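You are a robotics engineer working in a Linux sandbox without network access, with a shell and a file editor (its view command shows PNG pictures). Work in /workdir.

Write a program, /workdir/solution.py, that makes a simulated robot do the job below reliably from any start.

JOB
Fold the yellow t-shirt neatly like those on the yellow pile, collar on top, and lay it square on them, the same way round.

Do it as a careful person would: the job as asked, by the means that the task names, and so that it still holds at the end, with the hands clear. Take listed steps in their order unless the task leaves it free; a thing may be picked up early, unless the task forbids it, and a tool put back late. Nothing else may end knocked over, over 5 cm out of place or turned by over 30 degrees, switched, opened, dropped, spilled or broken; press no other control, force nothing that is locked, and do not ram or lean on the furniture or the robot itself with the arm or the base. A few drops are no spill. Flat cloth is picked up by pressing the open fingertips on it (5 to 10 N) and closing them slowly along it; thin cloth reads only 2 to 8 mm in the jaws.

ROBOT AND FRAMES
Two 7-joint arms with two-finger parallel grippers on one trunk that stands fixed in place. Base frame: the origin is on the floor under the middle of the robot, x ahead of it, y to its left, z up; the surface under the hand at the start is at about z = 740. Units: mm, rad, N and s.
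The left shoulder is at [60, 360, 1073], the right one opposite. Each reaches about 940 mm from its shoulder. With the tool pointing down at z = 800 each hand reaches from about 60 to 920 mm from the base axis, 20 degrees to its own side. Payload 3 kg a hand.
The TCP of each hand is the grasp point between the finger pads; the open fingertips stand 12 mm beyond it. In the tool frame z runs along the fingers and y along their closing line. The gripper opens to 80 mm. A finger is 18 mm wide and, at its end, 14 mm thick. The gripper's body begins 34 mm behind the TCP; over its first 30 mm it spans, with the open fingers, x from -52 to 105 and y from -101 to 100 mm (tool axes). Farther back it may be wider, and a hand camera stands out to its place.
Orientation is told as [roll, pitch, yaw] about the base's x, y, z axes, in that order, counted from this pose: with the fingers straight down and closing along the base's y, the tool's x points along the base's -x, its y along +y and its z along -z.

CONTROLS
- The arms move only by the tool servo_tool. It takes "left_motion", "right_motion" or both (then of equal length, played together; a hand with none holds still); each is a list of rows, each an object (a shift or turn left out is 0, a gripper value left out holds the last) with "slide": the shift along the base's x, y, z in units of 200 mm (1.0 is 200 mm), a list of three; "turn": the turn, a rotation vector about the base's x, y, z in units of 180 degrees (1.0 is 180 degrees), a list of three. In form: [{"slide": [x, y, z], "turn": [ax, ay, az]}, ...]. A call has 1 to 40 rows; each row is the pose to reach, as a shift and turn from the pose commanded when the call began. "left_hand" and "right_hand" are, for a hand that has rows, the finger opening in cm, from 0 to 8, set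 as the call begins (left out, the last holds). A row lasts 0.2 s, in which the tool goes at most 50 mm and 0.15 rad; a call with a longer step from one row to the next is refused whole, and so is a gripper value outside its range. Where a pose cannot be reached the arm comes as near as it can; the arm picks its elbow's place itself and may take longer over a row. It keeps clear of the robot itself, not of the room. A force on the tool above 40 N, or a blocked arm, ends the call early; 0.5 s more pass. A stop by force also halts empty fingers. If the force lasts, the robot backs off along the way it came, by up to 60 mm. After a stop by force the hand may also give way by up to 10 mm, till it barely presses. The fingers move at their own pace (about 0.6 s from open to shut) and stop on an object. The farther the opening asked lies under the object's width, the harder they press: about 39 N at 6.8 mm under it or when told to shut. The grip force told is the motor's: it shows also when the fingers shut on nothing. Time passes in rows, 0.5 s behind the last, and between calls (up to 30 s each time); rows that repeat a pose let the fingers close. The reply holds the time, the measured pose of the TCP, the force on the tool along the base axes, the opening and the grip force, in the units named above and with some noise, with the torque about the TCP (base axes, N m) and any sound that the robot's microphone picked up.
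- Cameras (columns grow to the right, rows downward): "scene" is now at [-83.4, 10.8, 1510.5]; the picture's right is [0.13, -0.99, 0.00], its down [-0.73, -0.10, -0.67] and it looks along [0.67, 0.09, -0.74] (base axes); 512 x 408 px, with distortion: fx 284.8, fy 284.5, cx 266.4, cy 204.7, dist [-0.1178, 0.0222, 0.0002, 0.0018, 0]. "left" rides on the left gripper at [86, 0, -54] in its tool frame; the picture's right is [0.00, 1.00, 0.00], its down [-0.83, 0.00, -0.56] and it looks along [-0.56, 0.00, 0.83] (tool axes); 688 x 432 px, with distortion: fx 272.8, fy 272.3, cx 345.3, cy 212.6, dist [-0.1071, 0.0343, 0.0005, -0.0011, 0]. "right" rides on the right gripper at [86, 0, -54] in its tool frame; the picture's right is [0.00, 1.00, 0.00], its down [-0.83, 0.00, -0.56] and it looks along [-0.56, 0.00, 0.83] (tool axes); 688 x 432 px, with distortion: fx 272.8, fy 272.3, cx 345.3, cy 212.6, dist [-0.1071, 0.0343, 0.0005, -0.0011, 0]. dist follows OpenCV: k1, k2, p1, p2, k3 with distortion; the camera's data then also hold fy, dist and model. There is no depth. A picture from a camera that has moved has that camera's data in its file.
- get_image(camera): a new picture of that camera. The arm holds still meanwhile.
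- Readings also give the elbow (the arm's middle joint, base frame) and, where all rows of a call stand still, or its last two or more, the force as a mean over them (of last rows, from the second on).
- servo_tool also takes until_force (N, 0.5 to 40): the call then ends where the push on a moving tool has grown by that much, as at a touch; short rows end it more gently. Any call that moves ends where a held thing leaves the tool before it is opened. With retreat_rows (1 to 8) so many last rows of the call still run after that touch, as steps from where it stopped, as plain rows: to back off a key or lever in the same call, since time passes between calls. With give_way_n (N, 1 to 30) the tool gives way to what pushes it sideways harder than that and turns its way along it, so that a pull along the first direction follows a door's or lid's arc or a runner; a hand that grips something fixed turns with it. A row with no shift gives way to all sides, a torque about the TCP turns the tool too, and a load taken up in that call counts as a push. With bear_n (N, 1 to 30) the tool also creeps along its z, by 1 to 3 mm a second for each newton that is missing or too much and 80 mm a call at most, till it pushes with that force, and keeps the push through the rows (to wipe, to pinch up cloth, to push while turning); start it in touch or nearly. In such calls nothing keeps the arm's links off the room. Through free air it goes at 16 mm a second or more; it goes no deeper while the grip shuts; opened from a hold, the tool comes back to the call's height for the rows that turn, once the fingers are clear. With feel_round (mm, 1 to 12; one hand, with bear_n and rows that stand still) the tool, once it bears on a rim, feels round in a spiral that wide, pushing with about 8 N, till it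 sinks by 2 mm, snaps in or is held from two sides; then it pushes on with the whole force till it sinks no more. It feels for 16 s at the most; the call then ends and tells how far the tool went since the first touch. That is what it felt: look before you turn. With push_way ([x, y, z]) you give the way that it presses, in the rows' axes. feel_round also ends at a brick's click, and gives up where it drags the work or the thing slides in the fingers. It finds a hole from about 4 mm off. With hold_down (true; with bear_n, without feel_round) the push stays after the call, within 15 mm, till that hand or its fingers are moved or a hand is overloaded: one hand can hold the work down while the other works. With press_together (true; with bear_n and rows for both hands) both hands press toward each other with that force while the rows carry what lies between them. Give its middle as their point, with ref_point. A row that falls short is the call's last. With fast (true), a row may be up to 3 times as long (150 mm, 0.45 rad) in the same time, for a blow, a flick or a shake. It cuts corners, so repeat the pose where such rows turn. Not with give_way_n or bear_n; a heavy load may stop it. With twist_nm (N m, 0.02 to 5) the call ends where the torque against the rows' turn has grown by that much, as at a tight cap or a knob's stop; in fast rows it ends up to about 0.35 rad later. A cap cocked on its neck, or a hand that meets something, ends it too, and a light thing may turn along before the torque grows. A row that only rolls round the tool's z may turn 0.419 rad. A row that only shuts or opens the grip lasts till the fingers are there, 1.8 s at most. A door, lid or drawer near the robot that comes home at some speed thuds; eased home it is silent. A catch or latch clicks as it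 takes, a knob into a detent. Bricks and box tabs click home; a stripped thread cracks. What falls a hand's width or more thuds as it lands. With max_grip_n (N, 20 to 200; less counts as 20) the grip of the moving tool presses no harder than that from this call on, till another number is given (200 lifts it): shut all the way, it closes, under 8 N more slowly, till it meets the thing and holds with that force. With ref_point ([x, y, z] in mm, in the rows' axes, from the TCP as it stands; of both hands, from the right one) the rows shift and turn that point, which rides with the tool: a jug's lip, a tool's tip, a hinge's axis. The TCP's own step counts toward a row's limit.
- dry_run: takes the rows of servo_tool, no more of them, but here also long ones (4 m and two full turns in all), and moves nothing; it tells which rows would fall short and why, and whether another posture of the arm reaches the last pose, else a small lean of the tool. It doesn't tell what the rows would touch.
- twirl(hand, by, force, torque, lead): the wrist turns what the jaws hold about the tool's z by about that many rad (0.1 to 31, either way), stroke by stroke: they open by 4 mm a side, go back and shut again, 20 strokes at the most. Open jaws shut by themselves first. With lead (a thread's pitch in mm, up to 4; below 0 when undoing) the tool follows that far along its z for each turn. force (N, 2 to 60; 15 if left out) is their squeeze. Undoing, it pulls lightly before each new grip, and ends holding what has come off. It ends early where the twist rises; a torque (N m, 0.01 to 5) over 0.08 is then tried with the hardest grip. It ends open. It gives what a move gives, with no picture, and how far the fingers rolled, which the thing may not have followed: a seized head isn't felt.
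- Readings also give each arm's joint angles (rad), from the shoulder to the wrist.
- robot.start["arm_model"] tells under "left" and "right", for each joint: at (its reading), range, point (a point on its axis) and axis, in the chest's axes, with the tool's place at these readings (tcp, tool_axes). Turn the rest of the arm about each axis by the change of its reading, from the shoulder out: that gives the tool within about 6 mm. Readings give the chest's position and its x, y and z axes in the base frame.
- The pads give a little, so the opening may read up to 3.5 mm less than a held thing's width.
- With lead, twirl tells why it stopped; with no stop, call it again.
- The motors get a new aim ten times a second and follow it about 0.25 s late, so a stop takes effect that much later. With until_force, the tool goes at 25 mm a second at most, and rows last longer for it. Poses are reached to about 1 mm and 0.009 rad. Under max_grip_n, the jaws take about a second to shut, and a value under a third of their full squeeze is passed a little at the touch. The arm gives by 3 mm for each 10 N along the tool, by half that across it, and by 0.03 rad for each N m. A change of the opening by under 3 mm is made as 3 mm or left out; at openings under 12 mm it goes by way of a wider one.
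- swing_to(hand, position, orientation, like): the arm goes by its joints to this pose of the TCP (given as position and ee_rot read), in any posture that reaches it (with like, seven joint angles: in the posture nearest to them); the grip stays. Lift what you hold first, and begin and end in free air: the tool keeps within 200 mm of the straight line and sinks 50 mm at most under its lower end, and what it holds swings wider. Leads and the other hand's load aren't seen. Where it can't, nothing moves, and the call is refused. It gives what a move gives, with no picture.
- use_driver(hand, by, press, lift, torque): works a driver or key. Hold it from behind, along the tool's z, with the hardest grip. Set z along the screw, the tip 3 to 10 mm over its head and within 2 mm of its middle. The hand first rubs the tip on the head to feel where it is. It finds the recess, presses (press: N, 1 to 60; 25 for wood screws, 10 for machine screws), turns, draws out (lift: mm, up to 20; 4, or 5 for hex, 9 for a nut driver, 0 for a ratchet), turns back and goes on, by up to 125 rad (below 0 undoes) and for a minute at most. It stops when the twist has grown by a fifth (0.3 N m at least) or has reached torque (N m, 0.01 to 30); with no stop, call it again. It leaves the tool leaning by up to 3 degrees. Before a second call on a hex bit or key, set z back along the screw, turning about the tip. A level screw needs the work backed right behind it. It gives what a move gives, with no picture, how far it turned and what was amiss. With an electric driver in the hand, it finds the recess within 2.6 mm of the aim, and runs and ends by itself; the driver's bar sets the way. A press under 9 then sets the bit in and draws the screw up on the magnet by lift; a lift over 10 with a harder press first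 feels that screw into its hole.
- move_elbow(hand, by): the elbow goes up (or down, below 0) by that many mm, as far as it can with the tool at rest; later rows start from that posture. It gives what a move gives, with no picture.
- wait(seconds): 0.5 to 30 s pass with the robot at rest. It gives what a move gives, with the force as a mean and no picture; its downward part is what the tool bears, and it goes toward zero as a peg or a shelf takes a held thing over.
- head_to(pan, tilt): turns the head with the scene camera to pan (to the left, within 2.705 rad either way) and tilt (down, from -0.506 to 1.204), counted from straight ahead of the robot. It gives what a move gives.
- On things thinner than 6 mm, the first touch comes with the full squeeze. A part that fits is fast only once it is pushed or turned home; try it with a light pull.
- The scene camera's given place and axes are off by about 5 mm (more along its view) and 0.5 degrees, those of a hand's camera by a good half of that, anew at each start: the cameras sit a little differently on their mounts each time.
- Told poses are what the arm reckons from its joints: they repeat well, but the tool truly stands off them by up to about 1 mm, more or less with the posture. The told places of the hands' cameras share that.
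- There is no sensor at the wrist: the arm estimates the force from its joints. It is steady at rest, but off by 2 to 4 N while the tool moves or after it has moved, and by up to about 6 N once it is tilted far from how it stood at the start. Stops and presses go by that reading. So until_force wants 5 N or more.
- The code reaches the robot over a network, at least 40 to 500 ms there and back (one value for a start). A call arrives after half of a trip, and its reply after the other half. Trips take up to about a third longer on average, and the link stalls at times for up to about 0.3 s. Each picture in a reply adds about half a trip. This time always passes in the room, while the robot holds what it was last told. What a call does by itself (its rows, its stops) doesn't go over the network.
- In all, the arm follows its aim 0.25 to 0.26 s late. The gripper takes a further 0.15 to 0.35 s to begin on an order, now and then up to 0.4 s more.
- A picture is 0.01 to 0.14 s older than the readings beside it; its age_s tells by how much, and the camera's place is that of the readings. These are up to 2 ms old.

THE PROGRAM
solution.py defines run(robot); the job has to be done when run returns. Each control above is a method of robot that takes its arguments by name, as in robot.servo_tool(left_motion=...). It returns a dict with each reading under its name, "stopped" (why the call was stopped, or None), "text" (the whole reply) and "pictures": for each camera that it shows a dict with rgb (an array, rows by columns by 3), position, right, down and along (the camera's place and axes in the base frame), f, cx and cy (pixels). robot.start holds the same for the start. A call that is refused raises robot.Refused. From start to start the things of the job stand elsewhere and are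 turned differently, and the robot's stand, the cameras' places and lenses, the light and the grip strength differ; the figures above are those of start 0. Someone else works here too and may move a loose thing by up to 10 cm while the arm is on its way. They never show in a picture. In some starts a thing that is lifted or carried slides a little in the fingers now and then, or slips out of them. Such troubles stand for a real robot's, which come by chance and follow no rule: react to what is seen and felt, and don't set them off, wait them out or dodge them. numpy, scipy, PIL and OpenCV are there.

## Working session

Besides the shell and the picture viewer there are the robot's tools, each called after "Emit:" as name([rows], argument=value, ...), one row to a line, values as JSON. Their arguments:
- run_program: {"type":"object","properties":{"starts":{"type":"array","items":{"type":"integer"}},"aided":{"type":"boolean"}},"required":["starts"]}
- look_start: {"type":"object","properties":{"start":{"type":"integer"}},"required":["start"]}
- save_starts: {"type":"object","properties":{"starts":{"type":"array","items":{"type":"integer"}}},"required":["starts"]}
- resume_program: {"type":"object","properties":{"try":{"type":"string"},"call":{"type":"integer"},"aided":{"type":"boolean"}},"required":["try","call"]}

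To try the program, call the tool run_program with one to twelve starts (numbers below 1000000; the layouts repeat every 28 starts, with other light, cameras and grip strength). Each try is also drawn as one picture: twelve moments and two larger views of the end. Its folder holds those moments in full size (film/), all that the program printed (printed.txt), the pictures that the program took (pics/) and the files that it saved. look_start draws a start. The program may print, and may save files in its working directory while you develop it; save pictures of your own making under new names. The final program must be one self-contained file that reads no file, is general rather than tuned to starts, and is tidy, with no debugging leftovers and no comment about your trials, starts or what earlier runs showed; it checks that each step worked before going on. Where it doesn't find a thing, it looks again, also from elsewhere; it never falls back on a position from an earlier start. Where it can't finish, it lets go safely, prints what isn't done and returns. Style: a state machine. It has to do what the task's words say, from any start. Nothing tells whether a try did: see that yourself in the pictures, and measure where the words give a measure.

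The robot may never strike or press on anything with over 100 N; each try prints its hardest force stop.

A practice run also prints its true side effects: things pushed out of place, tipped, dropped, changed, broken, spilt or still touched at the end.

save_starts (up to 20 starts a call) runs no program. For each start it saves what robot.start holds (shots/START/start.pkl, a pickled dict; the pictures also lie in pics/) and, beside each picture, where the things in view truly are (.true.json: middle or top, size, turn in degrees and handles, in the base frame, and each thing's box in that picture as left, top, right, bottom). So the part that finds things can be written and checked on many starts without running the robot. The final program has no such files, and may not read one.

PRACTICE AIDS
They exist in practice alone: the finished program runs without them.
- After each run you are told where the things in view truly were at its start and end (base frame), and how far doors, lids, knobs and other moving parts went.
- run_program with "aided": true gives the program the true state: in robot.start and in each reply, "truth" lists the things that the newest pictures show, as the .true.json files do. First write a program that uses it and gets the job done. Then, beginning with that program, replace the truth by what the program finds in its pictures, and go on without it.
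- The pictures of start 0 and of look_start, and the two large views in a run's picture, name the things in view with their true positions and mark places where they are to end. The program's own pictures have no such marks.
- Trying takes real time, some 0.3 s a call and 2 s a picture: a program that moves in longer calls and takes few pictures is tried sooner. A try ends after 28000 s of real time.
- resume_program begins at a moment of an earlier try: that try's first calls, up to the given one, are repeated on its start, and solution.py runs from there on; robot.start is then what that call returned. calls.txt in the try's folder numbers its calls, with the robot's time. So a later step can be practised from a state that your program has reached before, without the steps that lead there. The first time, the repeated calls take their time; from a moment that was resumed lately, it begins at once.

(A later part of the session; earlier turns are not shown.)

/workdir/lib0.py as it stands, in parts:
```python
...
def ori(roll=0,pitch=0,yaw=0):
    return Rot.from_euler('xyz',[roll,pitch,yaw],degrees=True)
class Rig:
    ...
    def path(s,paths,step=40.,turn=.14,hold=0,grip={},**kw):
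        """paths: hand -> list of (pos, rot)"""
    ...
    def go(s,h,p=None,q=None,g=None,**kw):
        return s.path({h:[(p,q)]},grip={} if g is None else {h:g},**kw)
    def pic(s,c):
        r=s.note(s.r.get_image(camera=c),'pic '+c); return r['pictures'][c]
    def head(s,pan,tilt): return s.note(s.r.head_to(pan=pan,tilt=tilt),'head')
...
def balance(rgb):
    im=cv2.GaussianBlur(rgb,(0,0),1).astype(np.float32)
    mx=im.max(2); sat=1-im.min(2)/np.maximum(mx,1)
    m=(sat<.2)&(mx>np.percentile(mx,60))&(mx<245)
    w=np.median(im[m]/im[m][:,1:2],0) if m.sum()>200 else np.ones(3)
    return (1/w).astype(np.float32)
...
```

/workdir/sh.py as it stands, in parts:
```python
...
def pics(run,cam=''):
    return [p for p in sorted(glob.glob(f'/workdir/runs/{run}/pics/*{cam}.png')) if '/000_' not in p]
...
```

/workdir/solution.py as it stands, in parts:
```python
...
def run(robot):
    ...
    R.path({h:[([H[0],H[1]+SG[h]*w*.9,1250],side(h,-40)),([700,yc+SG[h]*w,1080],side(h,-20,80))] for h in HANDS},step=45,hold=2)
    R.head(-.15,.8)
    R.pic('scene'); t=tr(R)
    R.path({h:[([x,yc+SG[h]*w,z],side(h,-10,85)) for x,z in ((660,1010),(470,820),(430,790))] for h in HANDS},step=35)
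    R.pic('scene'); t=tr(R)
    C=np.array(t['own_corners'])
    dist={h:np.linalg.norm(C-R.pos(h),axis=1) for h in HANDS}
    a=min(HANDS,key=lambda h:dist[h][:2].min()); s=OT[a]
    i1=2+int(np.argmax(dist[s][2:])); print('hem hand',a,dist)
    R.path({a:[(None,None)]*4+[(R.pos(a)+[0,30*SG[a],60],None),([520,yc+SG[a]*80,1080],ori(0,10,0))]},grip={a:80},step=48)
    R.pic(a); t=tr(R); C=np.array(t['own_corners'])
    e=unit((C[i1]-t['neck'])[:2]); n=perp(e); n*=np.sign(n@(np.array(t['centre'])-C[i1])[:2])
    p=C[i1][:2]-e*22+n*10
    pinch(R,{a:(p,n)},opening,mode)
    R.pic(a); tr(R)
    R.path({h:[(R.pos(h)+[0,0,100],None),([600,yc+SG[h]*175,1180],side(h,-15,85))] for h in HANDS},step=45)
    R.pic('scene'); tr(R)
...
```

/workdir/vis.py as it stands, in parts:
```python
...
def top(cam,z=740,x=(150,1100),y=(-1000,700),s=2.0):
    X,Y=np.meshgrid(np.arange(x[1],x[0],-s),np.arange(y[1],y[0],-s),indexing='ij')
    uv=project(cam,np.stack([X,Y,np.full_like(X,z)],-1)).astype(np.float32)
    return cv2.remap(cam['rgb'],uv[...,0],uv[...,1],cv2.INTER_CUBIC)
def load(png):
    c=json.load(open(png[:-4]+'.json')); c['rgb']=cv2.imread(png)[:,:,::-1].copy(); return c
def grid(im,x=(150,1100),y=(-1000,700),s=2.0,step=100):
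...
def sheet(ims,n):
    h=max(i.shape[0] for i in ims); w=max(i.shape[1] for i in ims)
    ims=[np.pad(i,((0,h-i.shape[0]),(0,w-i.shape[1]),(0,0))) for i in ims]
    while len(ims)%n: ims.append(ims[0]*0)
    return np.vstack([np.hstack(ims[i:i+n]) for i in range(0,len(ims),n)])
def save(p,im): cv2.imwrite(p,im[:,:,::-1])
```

```bash
cd /workdir && cat vis.py sh.py kin.py; ls runs; ls runs/005_start6 runs/005_start6/pics
```

```text
import numpy as np, cv2, json, pickle
def project(cam, P):
    P=np.asarray(P,float)-np.asarray(cam['position'])
    z=P@np.asarray(cam['along']); zz=np.maximum(z,1e-3)
    x=P@np.asarray(cam['right'])/zz; y=P@np.asarray(cam['down'])/zz
    k1,k2,p1,p2,k3=cam['dist']; r2=x*x+y*y
    g=1+k1*r2+k2*r2*r2+k3*r2**3
    u=cam['f']*(x*g+2*p1*x*y+p2*(r2+2*x*x))+cam['cx']
    v=cam['fy']*(y*g+p1*(r2+2*y*y)+2*p2*x*y)+cam['cy']
    bad=(z<1)|(r2>4)
    return np.stack([np.where(bad,-1e3,u),np.where(bad,-1e3,v)],-1)
def top(cam,z=740,x=(150,1100),y=(-1000,700),s=2.0):
    X,Y=np.meshgrid(np.arange(x[1],x[0],-s),np.arange(y[1],y[0],-s),indexing='ij')
    uv=project(cam,np.stack([X,Y,np.full_like(X,z)],-1)).astype(np.float32)
    return cv2.remap(cam['rgb'],uv[...,0],uv[...,1],cv2.INTER_CUBIC)
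def load(png):
    c=json.load(open(png[:-4]+'.json')); c['rgb']=cv2.imread(png)[:,:,::-1].copy(); return c
def grid(im,x=(150,1100),y=(-1000,700),s=2.0,step=100):
    im=im.copy()
    for X in range(int(np.ceil(x[0]/step)*step),int(x[1]),step):
        r=int((x[1]-X)/s); cv2.putText(im,str(X),(0,r),0,.35,(255,255,255),1)
        for Y in range(int(np.ceil(y[0]/step)*step),int(y[1]),step):
            c=int((y[1]-Y)/s); cv2.drawMarker(im,(c,r),(255,255,255),0,4)
    for Y in range(int(np.ceil(y[0]/step)*step),int(y[1]),step):
        c=int((y[1]-Y)/s); cv2.putText(im,str(Y),(c-10,10),0,.35,(255,255,255),1)
    return im
def sheet(ims,n):
    h=max(i.shape[0] for i in ims); w=max(i.shape[1] for i in ims)
    ims=[np.pad(i,((0,h-i.shape[0]),(0,w-i.shape[1]),(0,0))) for i in ims]
    while len(ims)%n: ims.append(ims[0]*0)
    return np.vstack([np.hstack(ims[i:i+n]) for i in range(0,len(ims),n)])
def save(p,im): cv2.imwrite(p,im[:,:,::-1])
import sys,glob
from vis import *
def pics(run,cam=''):
    return [p for p in sorted(glob.glob(f'/workdir/runs/{run}/pics/*{cam}.png')) if '/000_' not in p]
if __name__=='__main__':
    run=sys.argv[1]; n=int(sys.argv[2]); f=float(sys.argv[3]); sl=slice(*[int(x) if x else None for x in (sys.argv[4] if len(sys.argv)>4 else ':').split(':')])
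    ims=[]
    for p in pics(run)[sl]:
        im=cv2.resize(cv2.imread(p)[:,:,::-1],None,fx=f,fy=f,interpolation=cv2.INTER_AREA).copy(); cv2.putText(im,p.split('/')[-1][:-4],(3,14),0,.5,(255,0,0),1); ims.append(im)
    save('/workdir/v/a.png',sheet(ims,n))
import numpy as np, pickle
from scipy.spatial.transform import Rotation as Rot
from scipy.optimize import least_squares
D=pickle.load(open('/workdir/shots/0/start.pkl','rb'))
DOWN=np.diag([-1.,1.,-1.])
def rod(a,t):
    K=np.array([[0,-a[2],a[1]],[a[2],0,-a[0]],[-a[1],a[0],0]]); return np.eye(3)+np.sin(t)*K+(1-np.cos(t))*K@K
class Arm:
    def __init__(s,h):
        m=D['arm_model'][h]; s.at=np.array(m['at']); s.rng=np.array(m['range'])
        s.pt=np.array(m['point'])+[0,0,1073.]; s.ax=np.array(m['axis']); s.ax/=np.linalg.norm(s.ax,axis=1)[:,None]
        s.tcp=np.array(m['tcp'])+[0,0,1073.]; s.T=np.array(m['tool_axes']).T
    def fk(s,q):
        R=np.eye(3); t=np.zeros(3); P=[];A=[]
        for i in range(7):
            P.append(R@s.pt[i]+t); A.append(R@s.ax[i])
            r=rod(s.ax[i],q[i]-s.at[i]); t=t+R@(s.pt[i]-r@s.pt[i]); R=R@r
        p=R@s.tcp+t; P=np.array(P);A=np.array(A)
        J=np.vstack([np.cross(A,p-P).T,A.T*200])
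        return p,R@s.T,P,J
    def ik(s,p,R,q,it=60):
        q=np.array(q,float)
        for _ in range(it):
            pp,RR,P,J=s.fk(q)
            e=np.r_[p-pp,200*Rot.from_matrix(R@RR.T).as_rotvec()]
            if np.linalg.norm(e)<.3: break
            free=np.ones(7,bool)
            for k in range(3):
                Jf=J*free; dq=Jf.T@np.linalg.solve(Jf@Jf.T+100*np.eye(6),e)
                hit=((q+dq<s.rng[:,0])|(q+dq>s.rng[:,1]))&free
                if not hit.any(): break
                free&=~hit
            dq*=min(1,.3/np.abs(dq).max())
            q=np.clip(q+dq,s.rng[:,0],s.rng[:,1])
        return q,np.linalg.norm(e)
    def track(s,way,q=None,verbose=True):
        q=s.at.copy() if q is None else q
        out=[]
        for p,rot in way:
            p0,R0,_,_=s.fk(q); R=rot.as_matrix()@DOWN; p=np.array(p,float)
            rv=Rot.from_matrix(R@R0.T).as_rotvec(); n=int(max(np.linalg.norm(p-p0)/40,np.linalg.norm(rv)/.14))+1; worst=0
            for i in range(1,n+1):
                q,e=s.ik(p0+(p-p0)*i/n,Rot.from_rotvec(rv*i/n).as_matrix()@R0,q); worst=max(worst,e)
            P=s.fk(q)[2]
            if verbose: print(p,'err %.1f worst %.1f'%(e,worst),'q',q.round(2),'margin %.2f'%np.minimum(q-s.rng[:,0],s.rng[:,1]-q).min(),'elbow',P[3].round(),'wrist',P[5].round())
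            out.append((e,worst,q))
        return out
003_start0
004_start1
004_start2
004_start7
005_start1
005_start10
005_start12
005_start15
005_start17
005_start18
005_start20
005_start24
005_start27
005_start6
005_start8
005_start9
runs/005_start6:
calls.txt
film
film.png
pics
printed.txt
solution.py

runs/005_start6/pics:
000_left.json
000_left.png
000_right.json
000_right.png
000_scene.json
000_scene.png
007_scene.json
007_scene.png
009_right.json
009_right.png
010_scene.json
010_scene.png
016_scene.json
016_scene.png
018_left.json
018_left.png
019_scene.json
019_scene.png
025_scene.json
025_scene.png
027_right.json
027_right.png
028_scene.json
028_scene.png
035_scene.json
035_scene.png
037_scene.json
037_scene.png
039_right.json
039_right.png
045_right.json
045_right.png
047_scene.json
047_scene.png
049_scene.json
049_scene.png
055_left.json
055_left.png
056_right.json
056_right.png
057_scene.json
057_scene.png
```

View /workdir/start0/pics/000_scene.png

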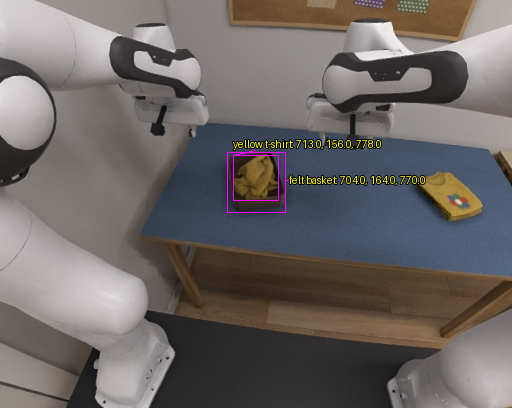

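View /workdir/runs/005_start6/film.png

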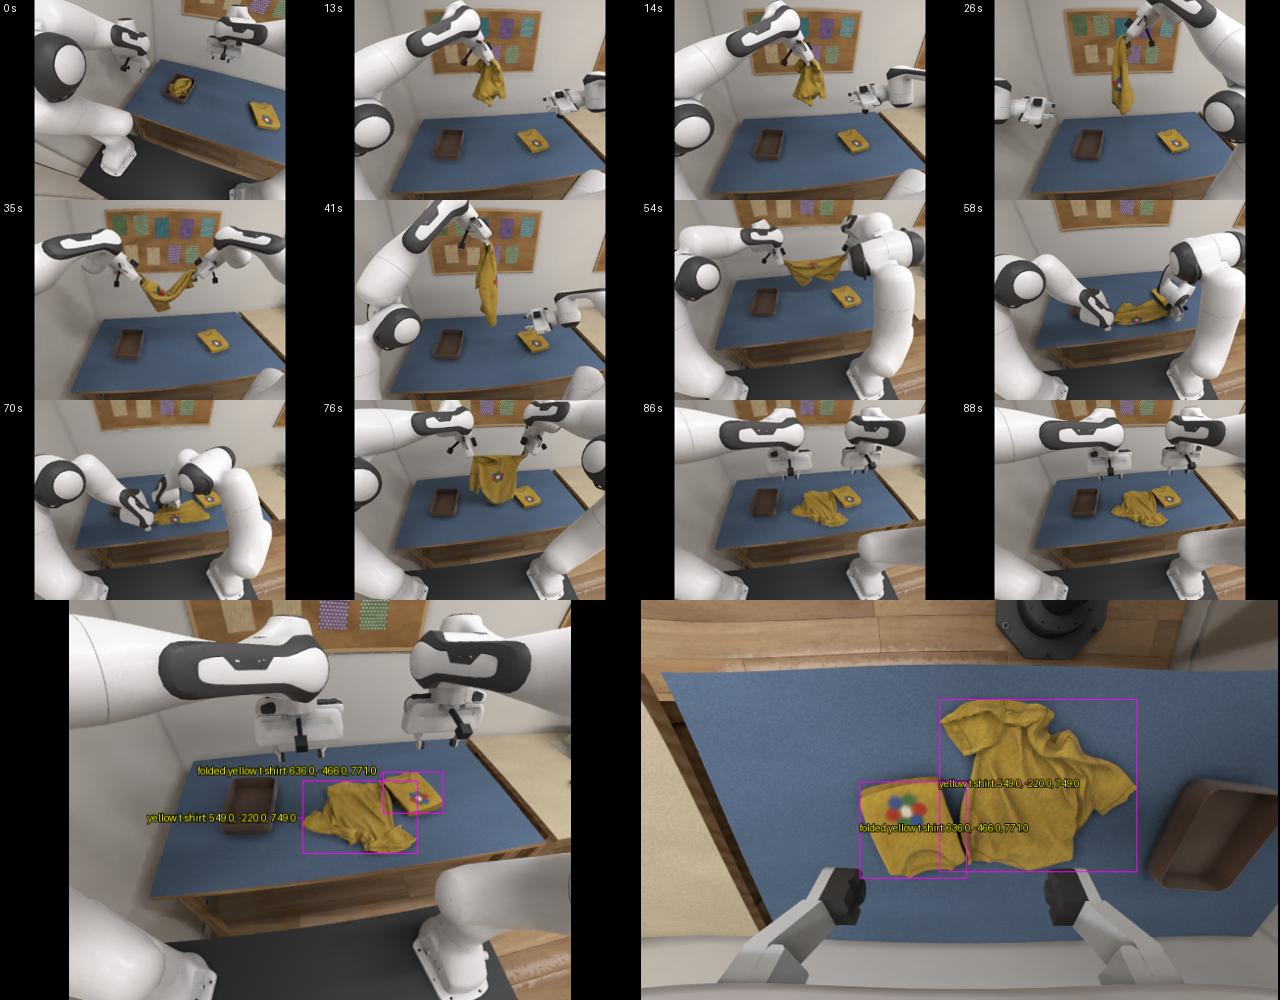

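```bash
cd /workdir && cat > dview.py <<'EOF'
import re,ast,glob
from vis import *
from sh import pics
ims=[]
for st in [1,6,8,9,10,12,15,17,18,20,24,27]:
    run=f'005_start{st}'
    L=open(f'runs/{run}/printed.txt').read().split('\n')
    i=[k for k,l in enumerate(L) if l.startswith('hem hand')]
    if not i: continue
    i=i[0]
    j=[k for k in range(i,len(L)) if ' pic ' in L[k]][0]
    n=int(L[j][1:].split()[0]); T=ast.literal_eval(L[j+1][6:])
    p=glob.glob(f'runs/{run}/pics/{n:03d}_*.png')[0]
    cam=load(p); c=np.array(T[0][0]); cy=c[:,1].mean()
    X=(370,800);Y=(cy-300,cy+300);s=1.5
    im=top(cam,748,X,Y,s)
    for k,q in enumerate(list(c)+[T[0][1]]):
        cv2.putText(im,'0123N'[k],(int((Y[1]-q[1])/s)-4,int((X[1]-q[0])/s)+4),0,.45,(255,0,0) if k<2 else (255,255,255),1)
    cv2.putText(im,f'{st} '+L[i].split()[2],(3,14),0,.5,(255,255,255),1)
    ims.append(im)
save('v/a.png',sheet(ims,3))
EOF
python3 dview.py; cat shots/0/pics/000_scene.true.json | head -c 1500; ls shots/0 shots/0/pics
```

```text
{"time_s": 0.0, "things": [{"name": "yellow t-shirt", "centre": [713.0, 156.0, 778.0], "corners": [[821.0, 176.0, 771.0], [669.0, 244.0, 762.0], [593.0, 137.0, 747.0], [714.0, 74.0, 757.0]], "top_z": 847.0, "own_corners": [[699.0, 122.0, 746.0], [691.0, 181.0, 746.0], [659.0, 232.0, 746.0], [766.0, 128.0, 746.0]], "lies_open": 0.19, "neck": [710.0, 201.0, 792.0], "box": [233, 155, 278, 200]}, {"name": "felt basket", "centre": [704.0, 164.0, 770.0], "size": [190.0, 260.0, 60.0], "yaw": -72.0, "tilt": 0, "foot_top_z": [740.0, 800.0], "box": [227, 152, 285, 212]}]}shots/0:
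pics
start.pkl

shots/0/pics:
000_left.json
000_left.png
000_left.true.json
000_right.json
000_right.png
000_right.true.json
000_scene.json
000_scene.png
000_scene.true.jsonTraceback (most recent call last):
  File "/workdir/dview.py", line 13, in <module>
    p=glob.glob(f'runs/{run}/pics/{n:03d}_*.png')[0]
      ~~~~~~~~~~~~~~~~~~~~~~~~~~~~~~~~~~~~~~~~~~~^^^
IndexError: list index out of range
```

View /workdir/v/a.png

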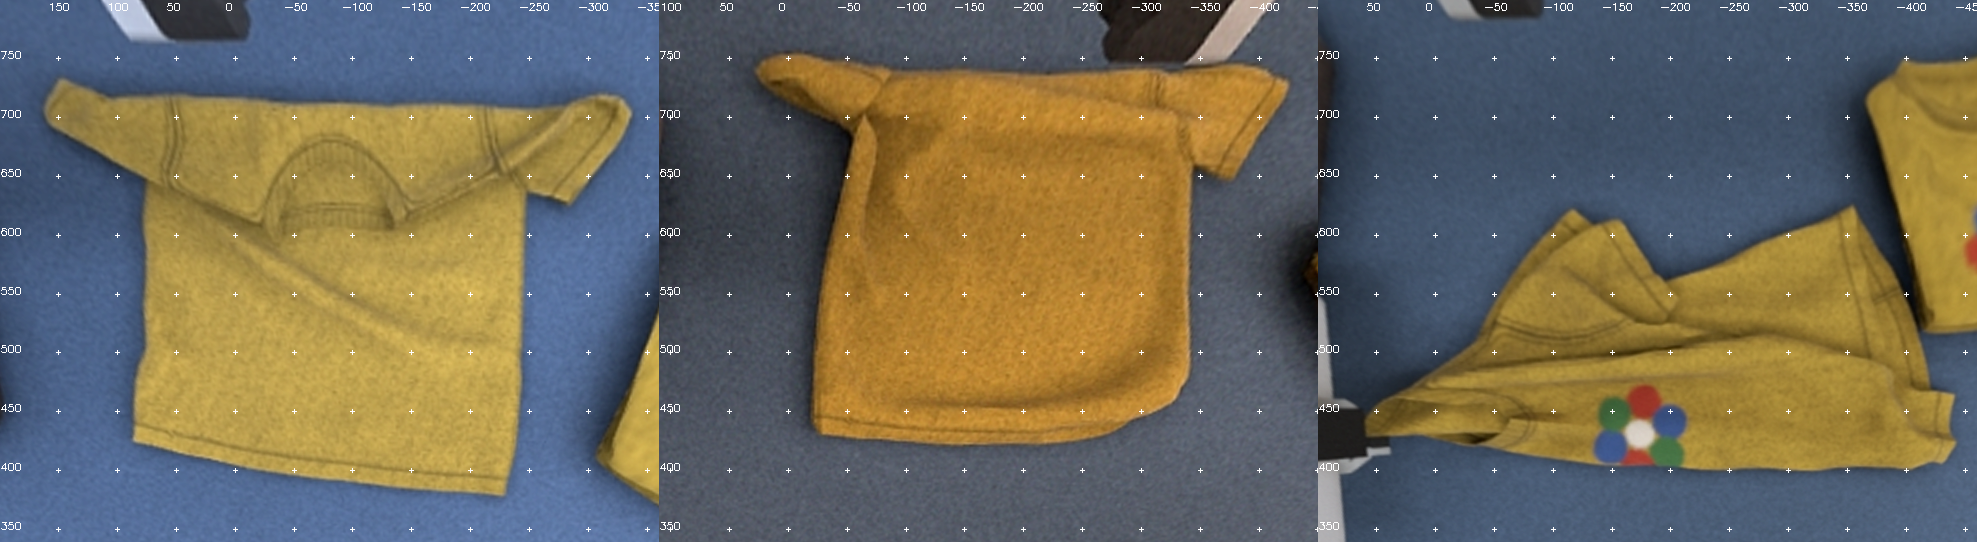

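```bash
cd /workdir && sed -i "s|p=glob.glob(f'runs/{run}/pics/{n:03d}_\*.png')\[0\]|p=pics(run)[sum(' pic ' in l for l in L[:j])]|" dview.py && python3 dview.py
```

```text
(no output)
```

View /workdir/v/a.png

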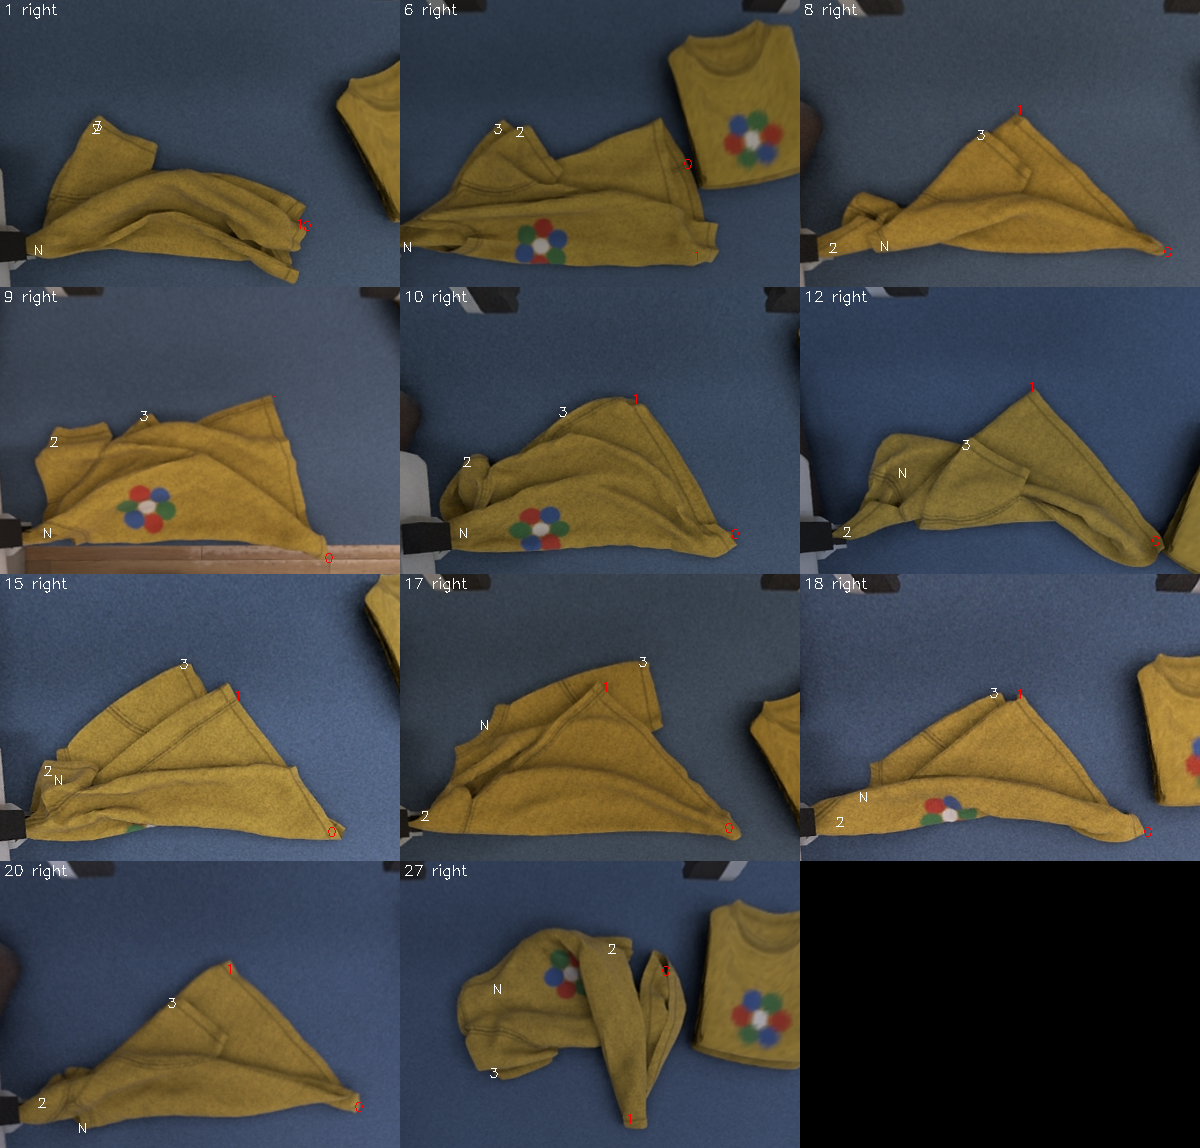

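```bash
cd /workdir && cat > lay.py <<'EOF'
import json,glob,pickle
from vis import *
from lib0 import balance,yellow
ims=[]
for st in range(28):
    T={}
    for c in ('scene','left','right'):
        for t in json.load(open(f'shots/{st}/pics/000_{c}.true.json'))['things']:
            k=t['name']
            if k.startswith('folded'): k='pile%d'%(t['centre'][2]>760)
            T[k]=t
    d=pickle.load(open(f'shots/{st}/start.pkl','rb'))
    sc=d['pictures']['scene']
    X=(100,1200);Y=(-900,700)
    im=top(sc,740,X,Y,4.).astype(np.float32)
    blue=(im[...,2]>im[...,0]*1.1)&(im[...,2]>im[...,1]*1.02)
    rows=blue[:,(700-100)//4:(700+200)//4].mean(1); near=X[1]-4*np.where(rows>.5)[0].max()
    b=T['felt basket']; p=T.get('pile1') or T.get('pile0')
    def box(c,size,yaw):
        a=np.radians(yaw); u=np.array([np.cos(a),np.sin(a)]); v=np.array([-u[1],u[0]])
        return np.array([np.array(c[:2])+i*u*size[0]/2+j*v*size[1]/2 for i,j in((1,1),(1,-1),(-1,-1),(-1,1))])
    B=box(b['centre'],b['size'],b['yaw'])
    s=f"{st:2d} near {near} basket c {b['centre'][:2]} x {B[:,0].min():.0f}..{B[:,0].max():.0f} ymin {B[:,1].min():.0f} at x {B[B[:,1].argmin(),0]:.0f}"
    if p:
        P=box(p['centre'],p['size'],p['yaw']) if 'size' in p else np.array(p['corners'])[:,:2]
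        s+=f" | pile {p['centre'][:2]} {p.get('size')} yaw {p.get('yaw',0)+90:.0f} ymax {P[:,1].max():.0f} at x {P[P[:,1].argmax(),0]:.0f} gap {B[:,1].min()-P[:,1].max():.0f}"
    print(s)
EOF
python3 lay.py
```

```text
 0 near 416 basket c [704.0, 164.0] x 551..857 ymin 33 at x 610
 1 near 260 basket c [592.0, 209.0] x 444..740 ymin 87 at x 487
 2 near 368 basket c [690.0, 132.0] x 541..839 ymin 8 at x 587
 3 near 376 basket c [656.0, 108.0] x 513..799 ymin -6 at x 542
 4 near 116 basket c [699.0, 150.0] x 560..838 ymin 42 at x 818
 5 near 372 basket c [687.0, 146.0] x 527..847 ymin -2 at x 624
 6 near 320 basket c [652.0, 195.0] x 511..793 ymin 85 at x 769
 7 near 104 basket c [564.0, 113.0] x 432..696 ymin 16 at x 692
 8 near 268 basket c [555.0, 257.0] x 397..713 ymin 115 at x 630
 9 near 432 basket c [715.0, 191.0] x 564..866 ymin 64 at x 814
10 near 264 basket c [557.0, 258.0] x 399..715 ymin 117 at x 635
11 near 108 basket c [698.0, 131.0] x 541..855 ymin -7 at x 781
12 near 104 basket c [539.0, 313.0] x 391..687 ymin 191 at x 434
13 near 268 basket c [498.0, 108.0] x 338..658 ymin -38 at x 566
14 near 364 basket c [685.0, 111.0] x 536..834 ymin -13 at x 788
15 near 364 basket c [657.0, 246.0] x 522..792 ymin 144 at x 532
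16 near 468 basket c [696.0, 112.0] x 553..839 ymin -2 at x 582
17 near 308 basket c [612.0, 221.0] x 466..758 ymin 103 at x 721Traceback (most recent call last):
  File "/workdir/lay.py", line 18, in <module>
    b=T['felt basket']; p=T.get('pile1') or T.get('pile0')
      ~^^^^^^^^^^^^^^^
KeyError: 'felt basket'
```

```bash
cd /workdir && cat > dev.py <<'EOF'
import json,time
class Logged:
    """Dev proxy: logs each call and the truth to log.txt."""
    def __init__(s,robot):
        s._r=robot; s.start=robot.start; s.Refused=robot.Refused; s._f=open('log.txt','w'); s._n=0; s._t=time.time(); s.last=robot.start; s._p=0
    def say(s,*a): print(*a,file=s._f,flush=True)
    def __getattr__(s,name):
        def call(**kw):
            r=getattr(s._r,name)(**kw); s._n+=1
            if 'left_position' in r: s.last=r
            L=s.last; f=lambda v:'('+','.join('%.0f'%x for x in v)+')'
            ex={k:v for k,v in kw.items() if not k.endswith('motion')}
            s.say(f"[{s._n}] t={L['time']:.1f} real={time.time()-s._t:.0f} {name if name!='servo_tool' else ''}{ex or ''} "+' '.join(f"{h[0].upper()}{f(L[h+'_position'])} g{L[h+'_finger_gap']} F{f(L[h+'_wrist_force'])}" for h in('left','right'))+(f" STOP {r['stopped']}" if r.get('stopped') else '')+(' SHORT' if 'short' in r.get('text','') else ''))
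            if name=='get_image':
                s.say('  PIC',s._p,kw['camera'],json.dumps(r.get('truth',[]))); s._p+=1
            return r
        return call
EOF
cat > solution.py <<'EOF'
import sys
sys.path.insert(0,'/workdir')
from lib0 import *
from dev import Logged
Rig.note=lambda s,r,tag='':(setattr(s,'last',r if 'left_position' in r else s.last),r)[1]
def run(robot):
    robot=Logged(robot); R=Rig(robot)
    R.path({'left':[([445,200,1190],ori(0,10,0))],'right':[([445,-300,1190],ori(0,10,0))]},step=48)
    R.pic('left'); R.pic('right')
    T=[t for t in R.last['truth'] if t['name'].startswith('folded')]
    R.head(-.2,.75); R.pic('scene')
    if T:
        c=T[0]['centre']
        R.go('right',[c[0]-40,c[1]+30,1010],ori(0,20,0),step=48); R.pic('right')
EOF
```

```text
(no output)
```

Emit:
run_program(starts=[0,1,2,3,4,5,6,7,8,9,10,11], aided=true)

```text
start 0: the program ran to its end; ended at 3 s after 5 calls; force stops 0; side effects: none; picture: runs/006_start0/film.png
truly, at the start (base frame, mm): yellow t-shirt middle [713.0, 156.0, 778.0], its own corners (two of the hem, then the upper outer ends) [[699.0, 122.0, 746.0], [691.0, 181.0, 746.0], [659.0, 232.0, 746.0], [766.0, 128.0, 746.0]], the middle of its top edge [710.0, 201.0, 792.0], 19% lying open; felt basket middle [704.0, 164.0, 770.0], turned -72.0 degrees
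truly, at the end (base frame, mm): yellow t-shirt middle [713.0, 156.0, 778.0], its own corners (two of the hem, then the upper outer ends) [[699.0, 122.0, 746.0], [691.0, 181.0, 746.0], [659.0, 232.0, 746.0], [766.0, 128.0, 746.0]], the middle of its top edge [710.0, 201.0, 792.0], 19% lying open

start 1: the program ran to its end; ended at 6 s after 5 calls; force stops 0; side effects: none; picture: runs/006_start1/film.png
truly, at the start (base frame, mm): yellow t-shirt middle [600.0, 200.0, 778.0], its own corners (two of the hem, then the upper outer ends) [[584.0, 167.0, 746.0], [580.0, 226.0, 746.0], [552.0, 280.0, 746.0], [651.0, 167.0, 746.0]], the middle of its top edge [601.0, 244.0, 792.0], 18% lying open; felt basket middle [592.0, 209.0, 770.0], turned -77.0 degrees
truly, at the end (base frame, mm): yellow t-shirt middle [600.0, 200.0, 778.0], its own corners (two of the hem, then the upper outer ends) [[584.0, 167.0, 746.0], [580.0, 226.0, 746.0], [552.0, 280.0, 746.0], [651.0, 167.0, 746.0]], the middle of its top edge [601.0, 244.0, 792.0], 18% lying open

start 2: the program ran to its end; ended at 3 s after 5 calls; force stops 0; side effects: none; picture: runs/006_start2/film.png
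truly, at the start (base frame, mm): yellow t-shirt middle [698.0, 123.0, 778.0], its own corners (two of the hem, then the upper outer ends) [[682.0, 90.0, 746.0], [678.0, 149.0, 746.0], [649.0, 202.0, 746.0], [749.0, 91.0, 746.0]], the middle of its top edge [698.0, 167.0, 792.0], 19% lying open; felt basket middle [690.0, 132.0, 770.0], turned -76.0 degrees
truly, at the end (base frame, mm): yellow t-shirt middle [698.0, 123.0, 778.0], its own corners (two of the hem, then the upper outer ends) [[682.0, 90.0, 746.0], [678.0, 149.0, 746.0], [649.0, 202.0, 746.0], [749.0, 91.0, 746.0]], the middle of its top edge [698.0, 167.0, 792.0], 19% lying open

start 3: the program ran to its end; ended at 5 s after 5 calls; force stops 0; side effects: none; picture: runs/006_start3/film.png
truly, at the start (base frame, mm): yellow t-shirt middle [664.0, 99.0, 778.0], its own corners (two of the hem, then the upper outer ends) [[645.0, 67.0, 746.0], [646.0, 126.0, 746.0], [622.0, 182.0, 746.0], [711.0, 62.0, 746.0]], the middle of its top edge [667.0, 143.0, 792.0], 19% lying open; felt basket middle [656.0, 108.0, 770.0], turned -81.0 degrees
truly, at the end (base frame, mm): yellow t-shirt middle [664.0, 99.0, 778.0], its own corners (two of the hem, then the upper outer ends) [[645.0, 67.0, 746.0], [646.0, 126.0, 746.0], [622.0, 182.0, 746.0], [711.0, 62.0, 746.0]], the middle of its top edge [667.0, 143.0, 792.0], 19% lying open

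start 4: the program ran to its end; ended at 4 s after 5 calls; force stops 0; side effects: none; picture: runs/006_start4/film.png
truly, at the start (base frame, mm): yellow t-shirt middle [704.0, 139.0, 778.0], its own corners (two of the hem, then the upper outer ends) [[677.0, 114.0, 746.0], [694.0, 171.0, 746.0], [686.0, 231.0, 746.0], [741.0, 92.0, 746.0]], the middle of its top edge [719.0, 181.0, 792.0], 19% lying open; felt basket middle [699.0, 150.0, 770.0], turned -96.0 degrees
truly, at the end (base frame, mm): yellow t-shirt middle [704.0, 139.0, 778.0], its own corners (two of the hem, then the upper outer ends) [[677.0, 114.0, 746.0], [694.0, 171.0, 746.0], [686.0, 231.0, 746.0], [741.0, 92.0, 746.0]], the middle of its top edge [719.0, 181.0, 792.0], 19% lying open

start 5: the program ran to its end; ended at 6 s after 5 calls; force stops 0; side effects: none; picture: runs/006_start5/film.png
truly, at the start (base frame, mm): yellow t-shirt middle [698.0, 141.0, 778.0], its own corners (two of the hem, then the upper outer ends) [[692.0, 104.0, 746.0], [670.0, 159.0, 746.0], [627.0, 202.0, 746.0], [756.0, 125.0, 746.0]], the middle of its top edge [684.0, 183.0, 792.0], 18% lying open; felt basket middle [687.0, 146.0, 770.0], turned -59.0 degrees
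truly, at the end (base frame, mm): yellow t-shirt middle [698.0, 141.0, 778.0], its own corners (two of the hem, then the upper outer ends) [[692.0, 104.0, 746.0], [670.0, 159.0, 746.0], [627.0, 202.0, 746.0], [756.0, 125.0, 746.0]], the middle of its top edge [684.0, 183.0, 792.0], 18% lying open

start 6: the program ran to its end; ended at 4 s after 5 calls; force stops 0; side effects: none; picture: runs/006_start6/film.png
truly, at the start (base frame, mm): yellow t-shirt middle [657.0, 184.0, 778.0], its own corners (two of the hem, then the upper outer ends) [[630.0, 159.0, 746.0], [647.0, 216.0, 746.0], [639.0, 275.0, 746.0], [693.0, 136.0, 746.0]], the middle of its top edge [672.0, 226.0, 792.0], 18% lying open; felt basket middle [652.0, 195.0, 770.0], turned -97.0 degrees
truly, at the end (base frame, mm): yellow t-shirt middle [657.0, 184.0, 778.0], its own corners (two of the hem, then the upper outer ends) [[630.0, 159.0, 746.0], [647.0, 216.0, 746.0], [639.0, 275.0, 746.0], [693.0, 136.0, 746.0]], the middle of its top edge [672.0, 226.0, 792.0], 18% lying open

start 7: the program ran to its end; ended at 4 s after 5 calls; force stops 0; side effects: none; picture: runs/006_start7/film.png
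truly, at the start (base frame, mm): yellow t-shirt middle [571.0, 102.0, 778.0], its own corners (two of the hem, then the upper outer ends) [[546.0, 74.0, 746.0], [558.0, 133.0, 746.0], [544.0, 191.0, 746.0], [611.0, 58.0, 746.0]], the middle of its top edge [582.0, 145.0, 792.0], 19% lying open; felt basket middle [564.0, 113.0, 770.0], turned -91.0 degrees
truly, at the end (base frame, mm): yellow t-shirt middle [571.0, 102.0, 778.0], its own corners (two of the hem, then the upper outer ends) [[546.0, 74.0, 746.0], [558.0, 133.0, 746.0], [544.0, 191.0, 746.0], [611.0, 58.0, 746.0]], the middle of its top edge [582.0, 145.0, 792.0], 19% lying open

start 8: the program ran to its end; ended at 6 s after 5 calls; force stops 0; side effects: none; picture: runs/006_start8/film.png
truly, at the start (base frame, mm): yellow t-shirt middle [556.0, 245.0, 778.0], its own corners (two of the hem, then the upper outer ends) [[523.0, 230.0, 746.0], [557.0, 278.0, 746.0], [569.0, 337.0, 746.0], [575.0, 188.0, 746.0]], the middle of its top edge [584.0, 279.0, 792.0], 19% lying open; felt basket middle [555.0, 257.0, 770.0], turned -116.0 degrees
truly, at the end (base frame, mm): yellow t-shirt middle [556.0, 245.0, 778.0], its own corners (two of the hem, then the upper outer ends) [[523.0, 230.0, 746.0], [557.0, 278.0, 746.0], [569.0, 337.0, 746.0], [575.0, 188.0, 746.0]], the middle of its top edge [584.0, 279.0, 792.0], 19% lying open; felt basket middle [555.0, 257.0, 770.0], turned -116.0 degrees

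start 9: the program ran to its end; ended at 4 s after 5 calls; force stops 0; side effects: none; picture: runs/006_start9/film.png
truly, at the start (base frame, mm): yellow t-shirt middle [719.0, 179.0, 778.0], its own corners (two of the hem, then the upper outer ends) [[688.0, 159.0, 746.0], [714.0, 212.0, 746.0], [716.0, 273.0, 746.0], [747.0, 126.0, 746.0]], the middle of its top edge [740.0, 218.0, 792.0], 19% lying open; felt basket middle [715.0, 191.0, 770.0], turned -106.0 degrees
truly, at the end (base frame, mm): yellow t-shirt middle [719.0, 179.0, 778.0], its own corners (two of the hem, then the upper outer ends) [[688.0, 159.0, 746.0], [714.0, 212.0, 746.0], [716.0, 273.0, 746.0], [747.0, 126.0, 746.0]], the middle of its top edge [740.0, 218.0, 792.0], 19% lying open

start 10: the program ran to its end; ended at 4 s after 5 calls; force stops 0; side effects: none; picture: runs/006_start10/film.png
truly, at the start (base frame, mm): yellow t-shirt middle [558.0, 246.0, 778.0], its own corners (two of the hem, then the upper outer ends) [[525.0, 231.0, 746.0], [559.0, 279.0, 746.0], [571.0, 339.0, 746.0], [578.0, 189.0, 746.0]], the middle of its top edge [586.0, 281.0, 792.0], 19% lying open; felt basket middle [557.0, 258.0, 770.0], turned -115.0 degrees
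truly, at the end (base frame, mm): yellow t-shirt middle [558.0, 246.0, 778.0], its own corners (two of the hem, then the upper outer ends) [[525.0, 231.0, 746.0], [559.0, 279.0, 746.0], [571.0, 339.0, 746.0], [578.0, 189.0, 746.0]], the middle of its top edge [586.0, 281.0, 792.0], 19% lying open

start 11: the program ran to its end; ended at 5 s after 5 calls; force stops 0; side effects: none; picture: runs/006_start11/film.png
truly, at the start (base frame, mm): yellow t-shirt middle [700.0, 119.0, 778.0], its own corners (two of the hem, then the upper outer ends) [[667.0, 102.0, 746.0], [699.0, 152.0, 746.0], [708.0, 212.0, 746.0], [722.0, 63.0, 746.0]], the middle of its top edge [726.0, 155.0, 792.0], 19% lying open; felt basket middle [698.0, 131.0, 770.0], turned -113.0 degrees
truly, at the end (base frame, mm): yellow t-shirt middle [700.0, 119.0, 778.0], its own corners (two of the hem, then the upper outer ends) [[667.0, 102.0, 746.0], [699.0, 152.0, 746.0], [708.0, 212.0, 746.0], [722.0, 63.0, 746.0]], the middle of its top edge [726.0, 155.0, 792.0], 19% lying open
```

```bash
cd /workdir && cat > sv.py <<'EOF'
import sys,glob
from vis import *
from sh import pics
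from lib0 import balance
ims=[]
for st in map(int,sys.argv[1:]):
    run=glob.glob(f'runs/00[6-8]_start{st}')[0][5:]
    cam=load(pics(run)[1]); g=balance(cam['rgb']); cam['rgb']=np.clip(cam['rgb']*g,0,255).astype(np.uint8)
    X=(150,1000);Y=(-950,500)
    im=grid(top(cam,750,X,Y,3.),X,Y,3.); cv2.putText(im,str(st),(200,30),0,.6,(255,0,0),2); ims.append(im)
save('v/a.png',sheet(ims,3))
EOF
python3 sv.py 0 1 2 3 4 5 6 7 8 9 10 11
```

```text
(no output)
```

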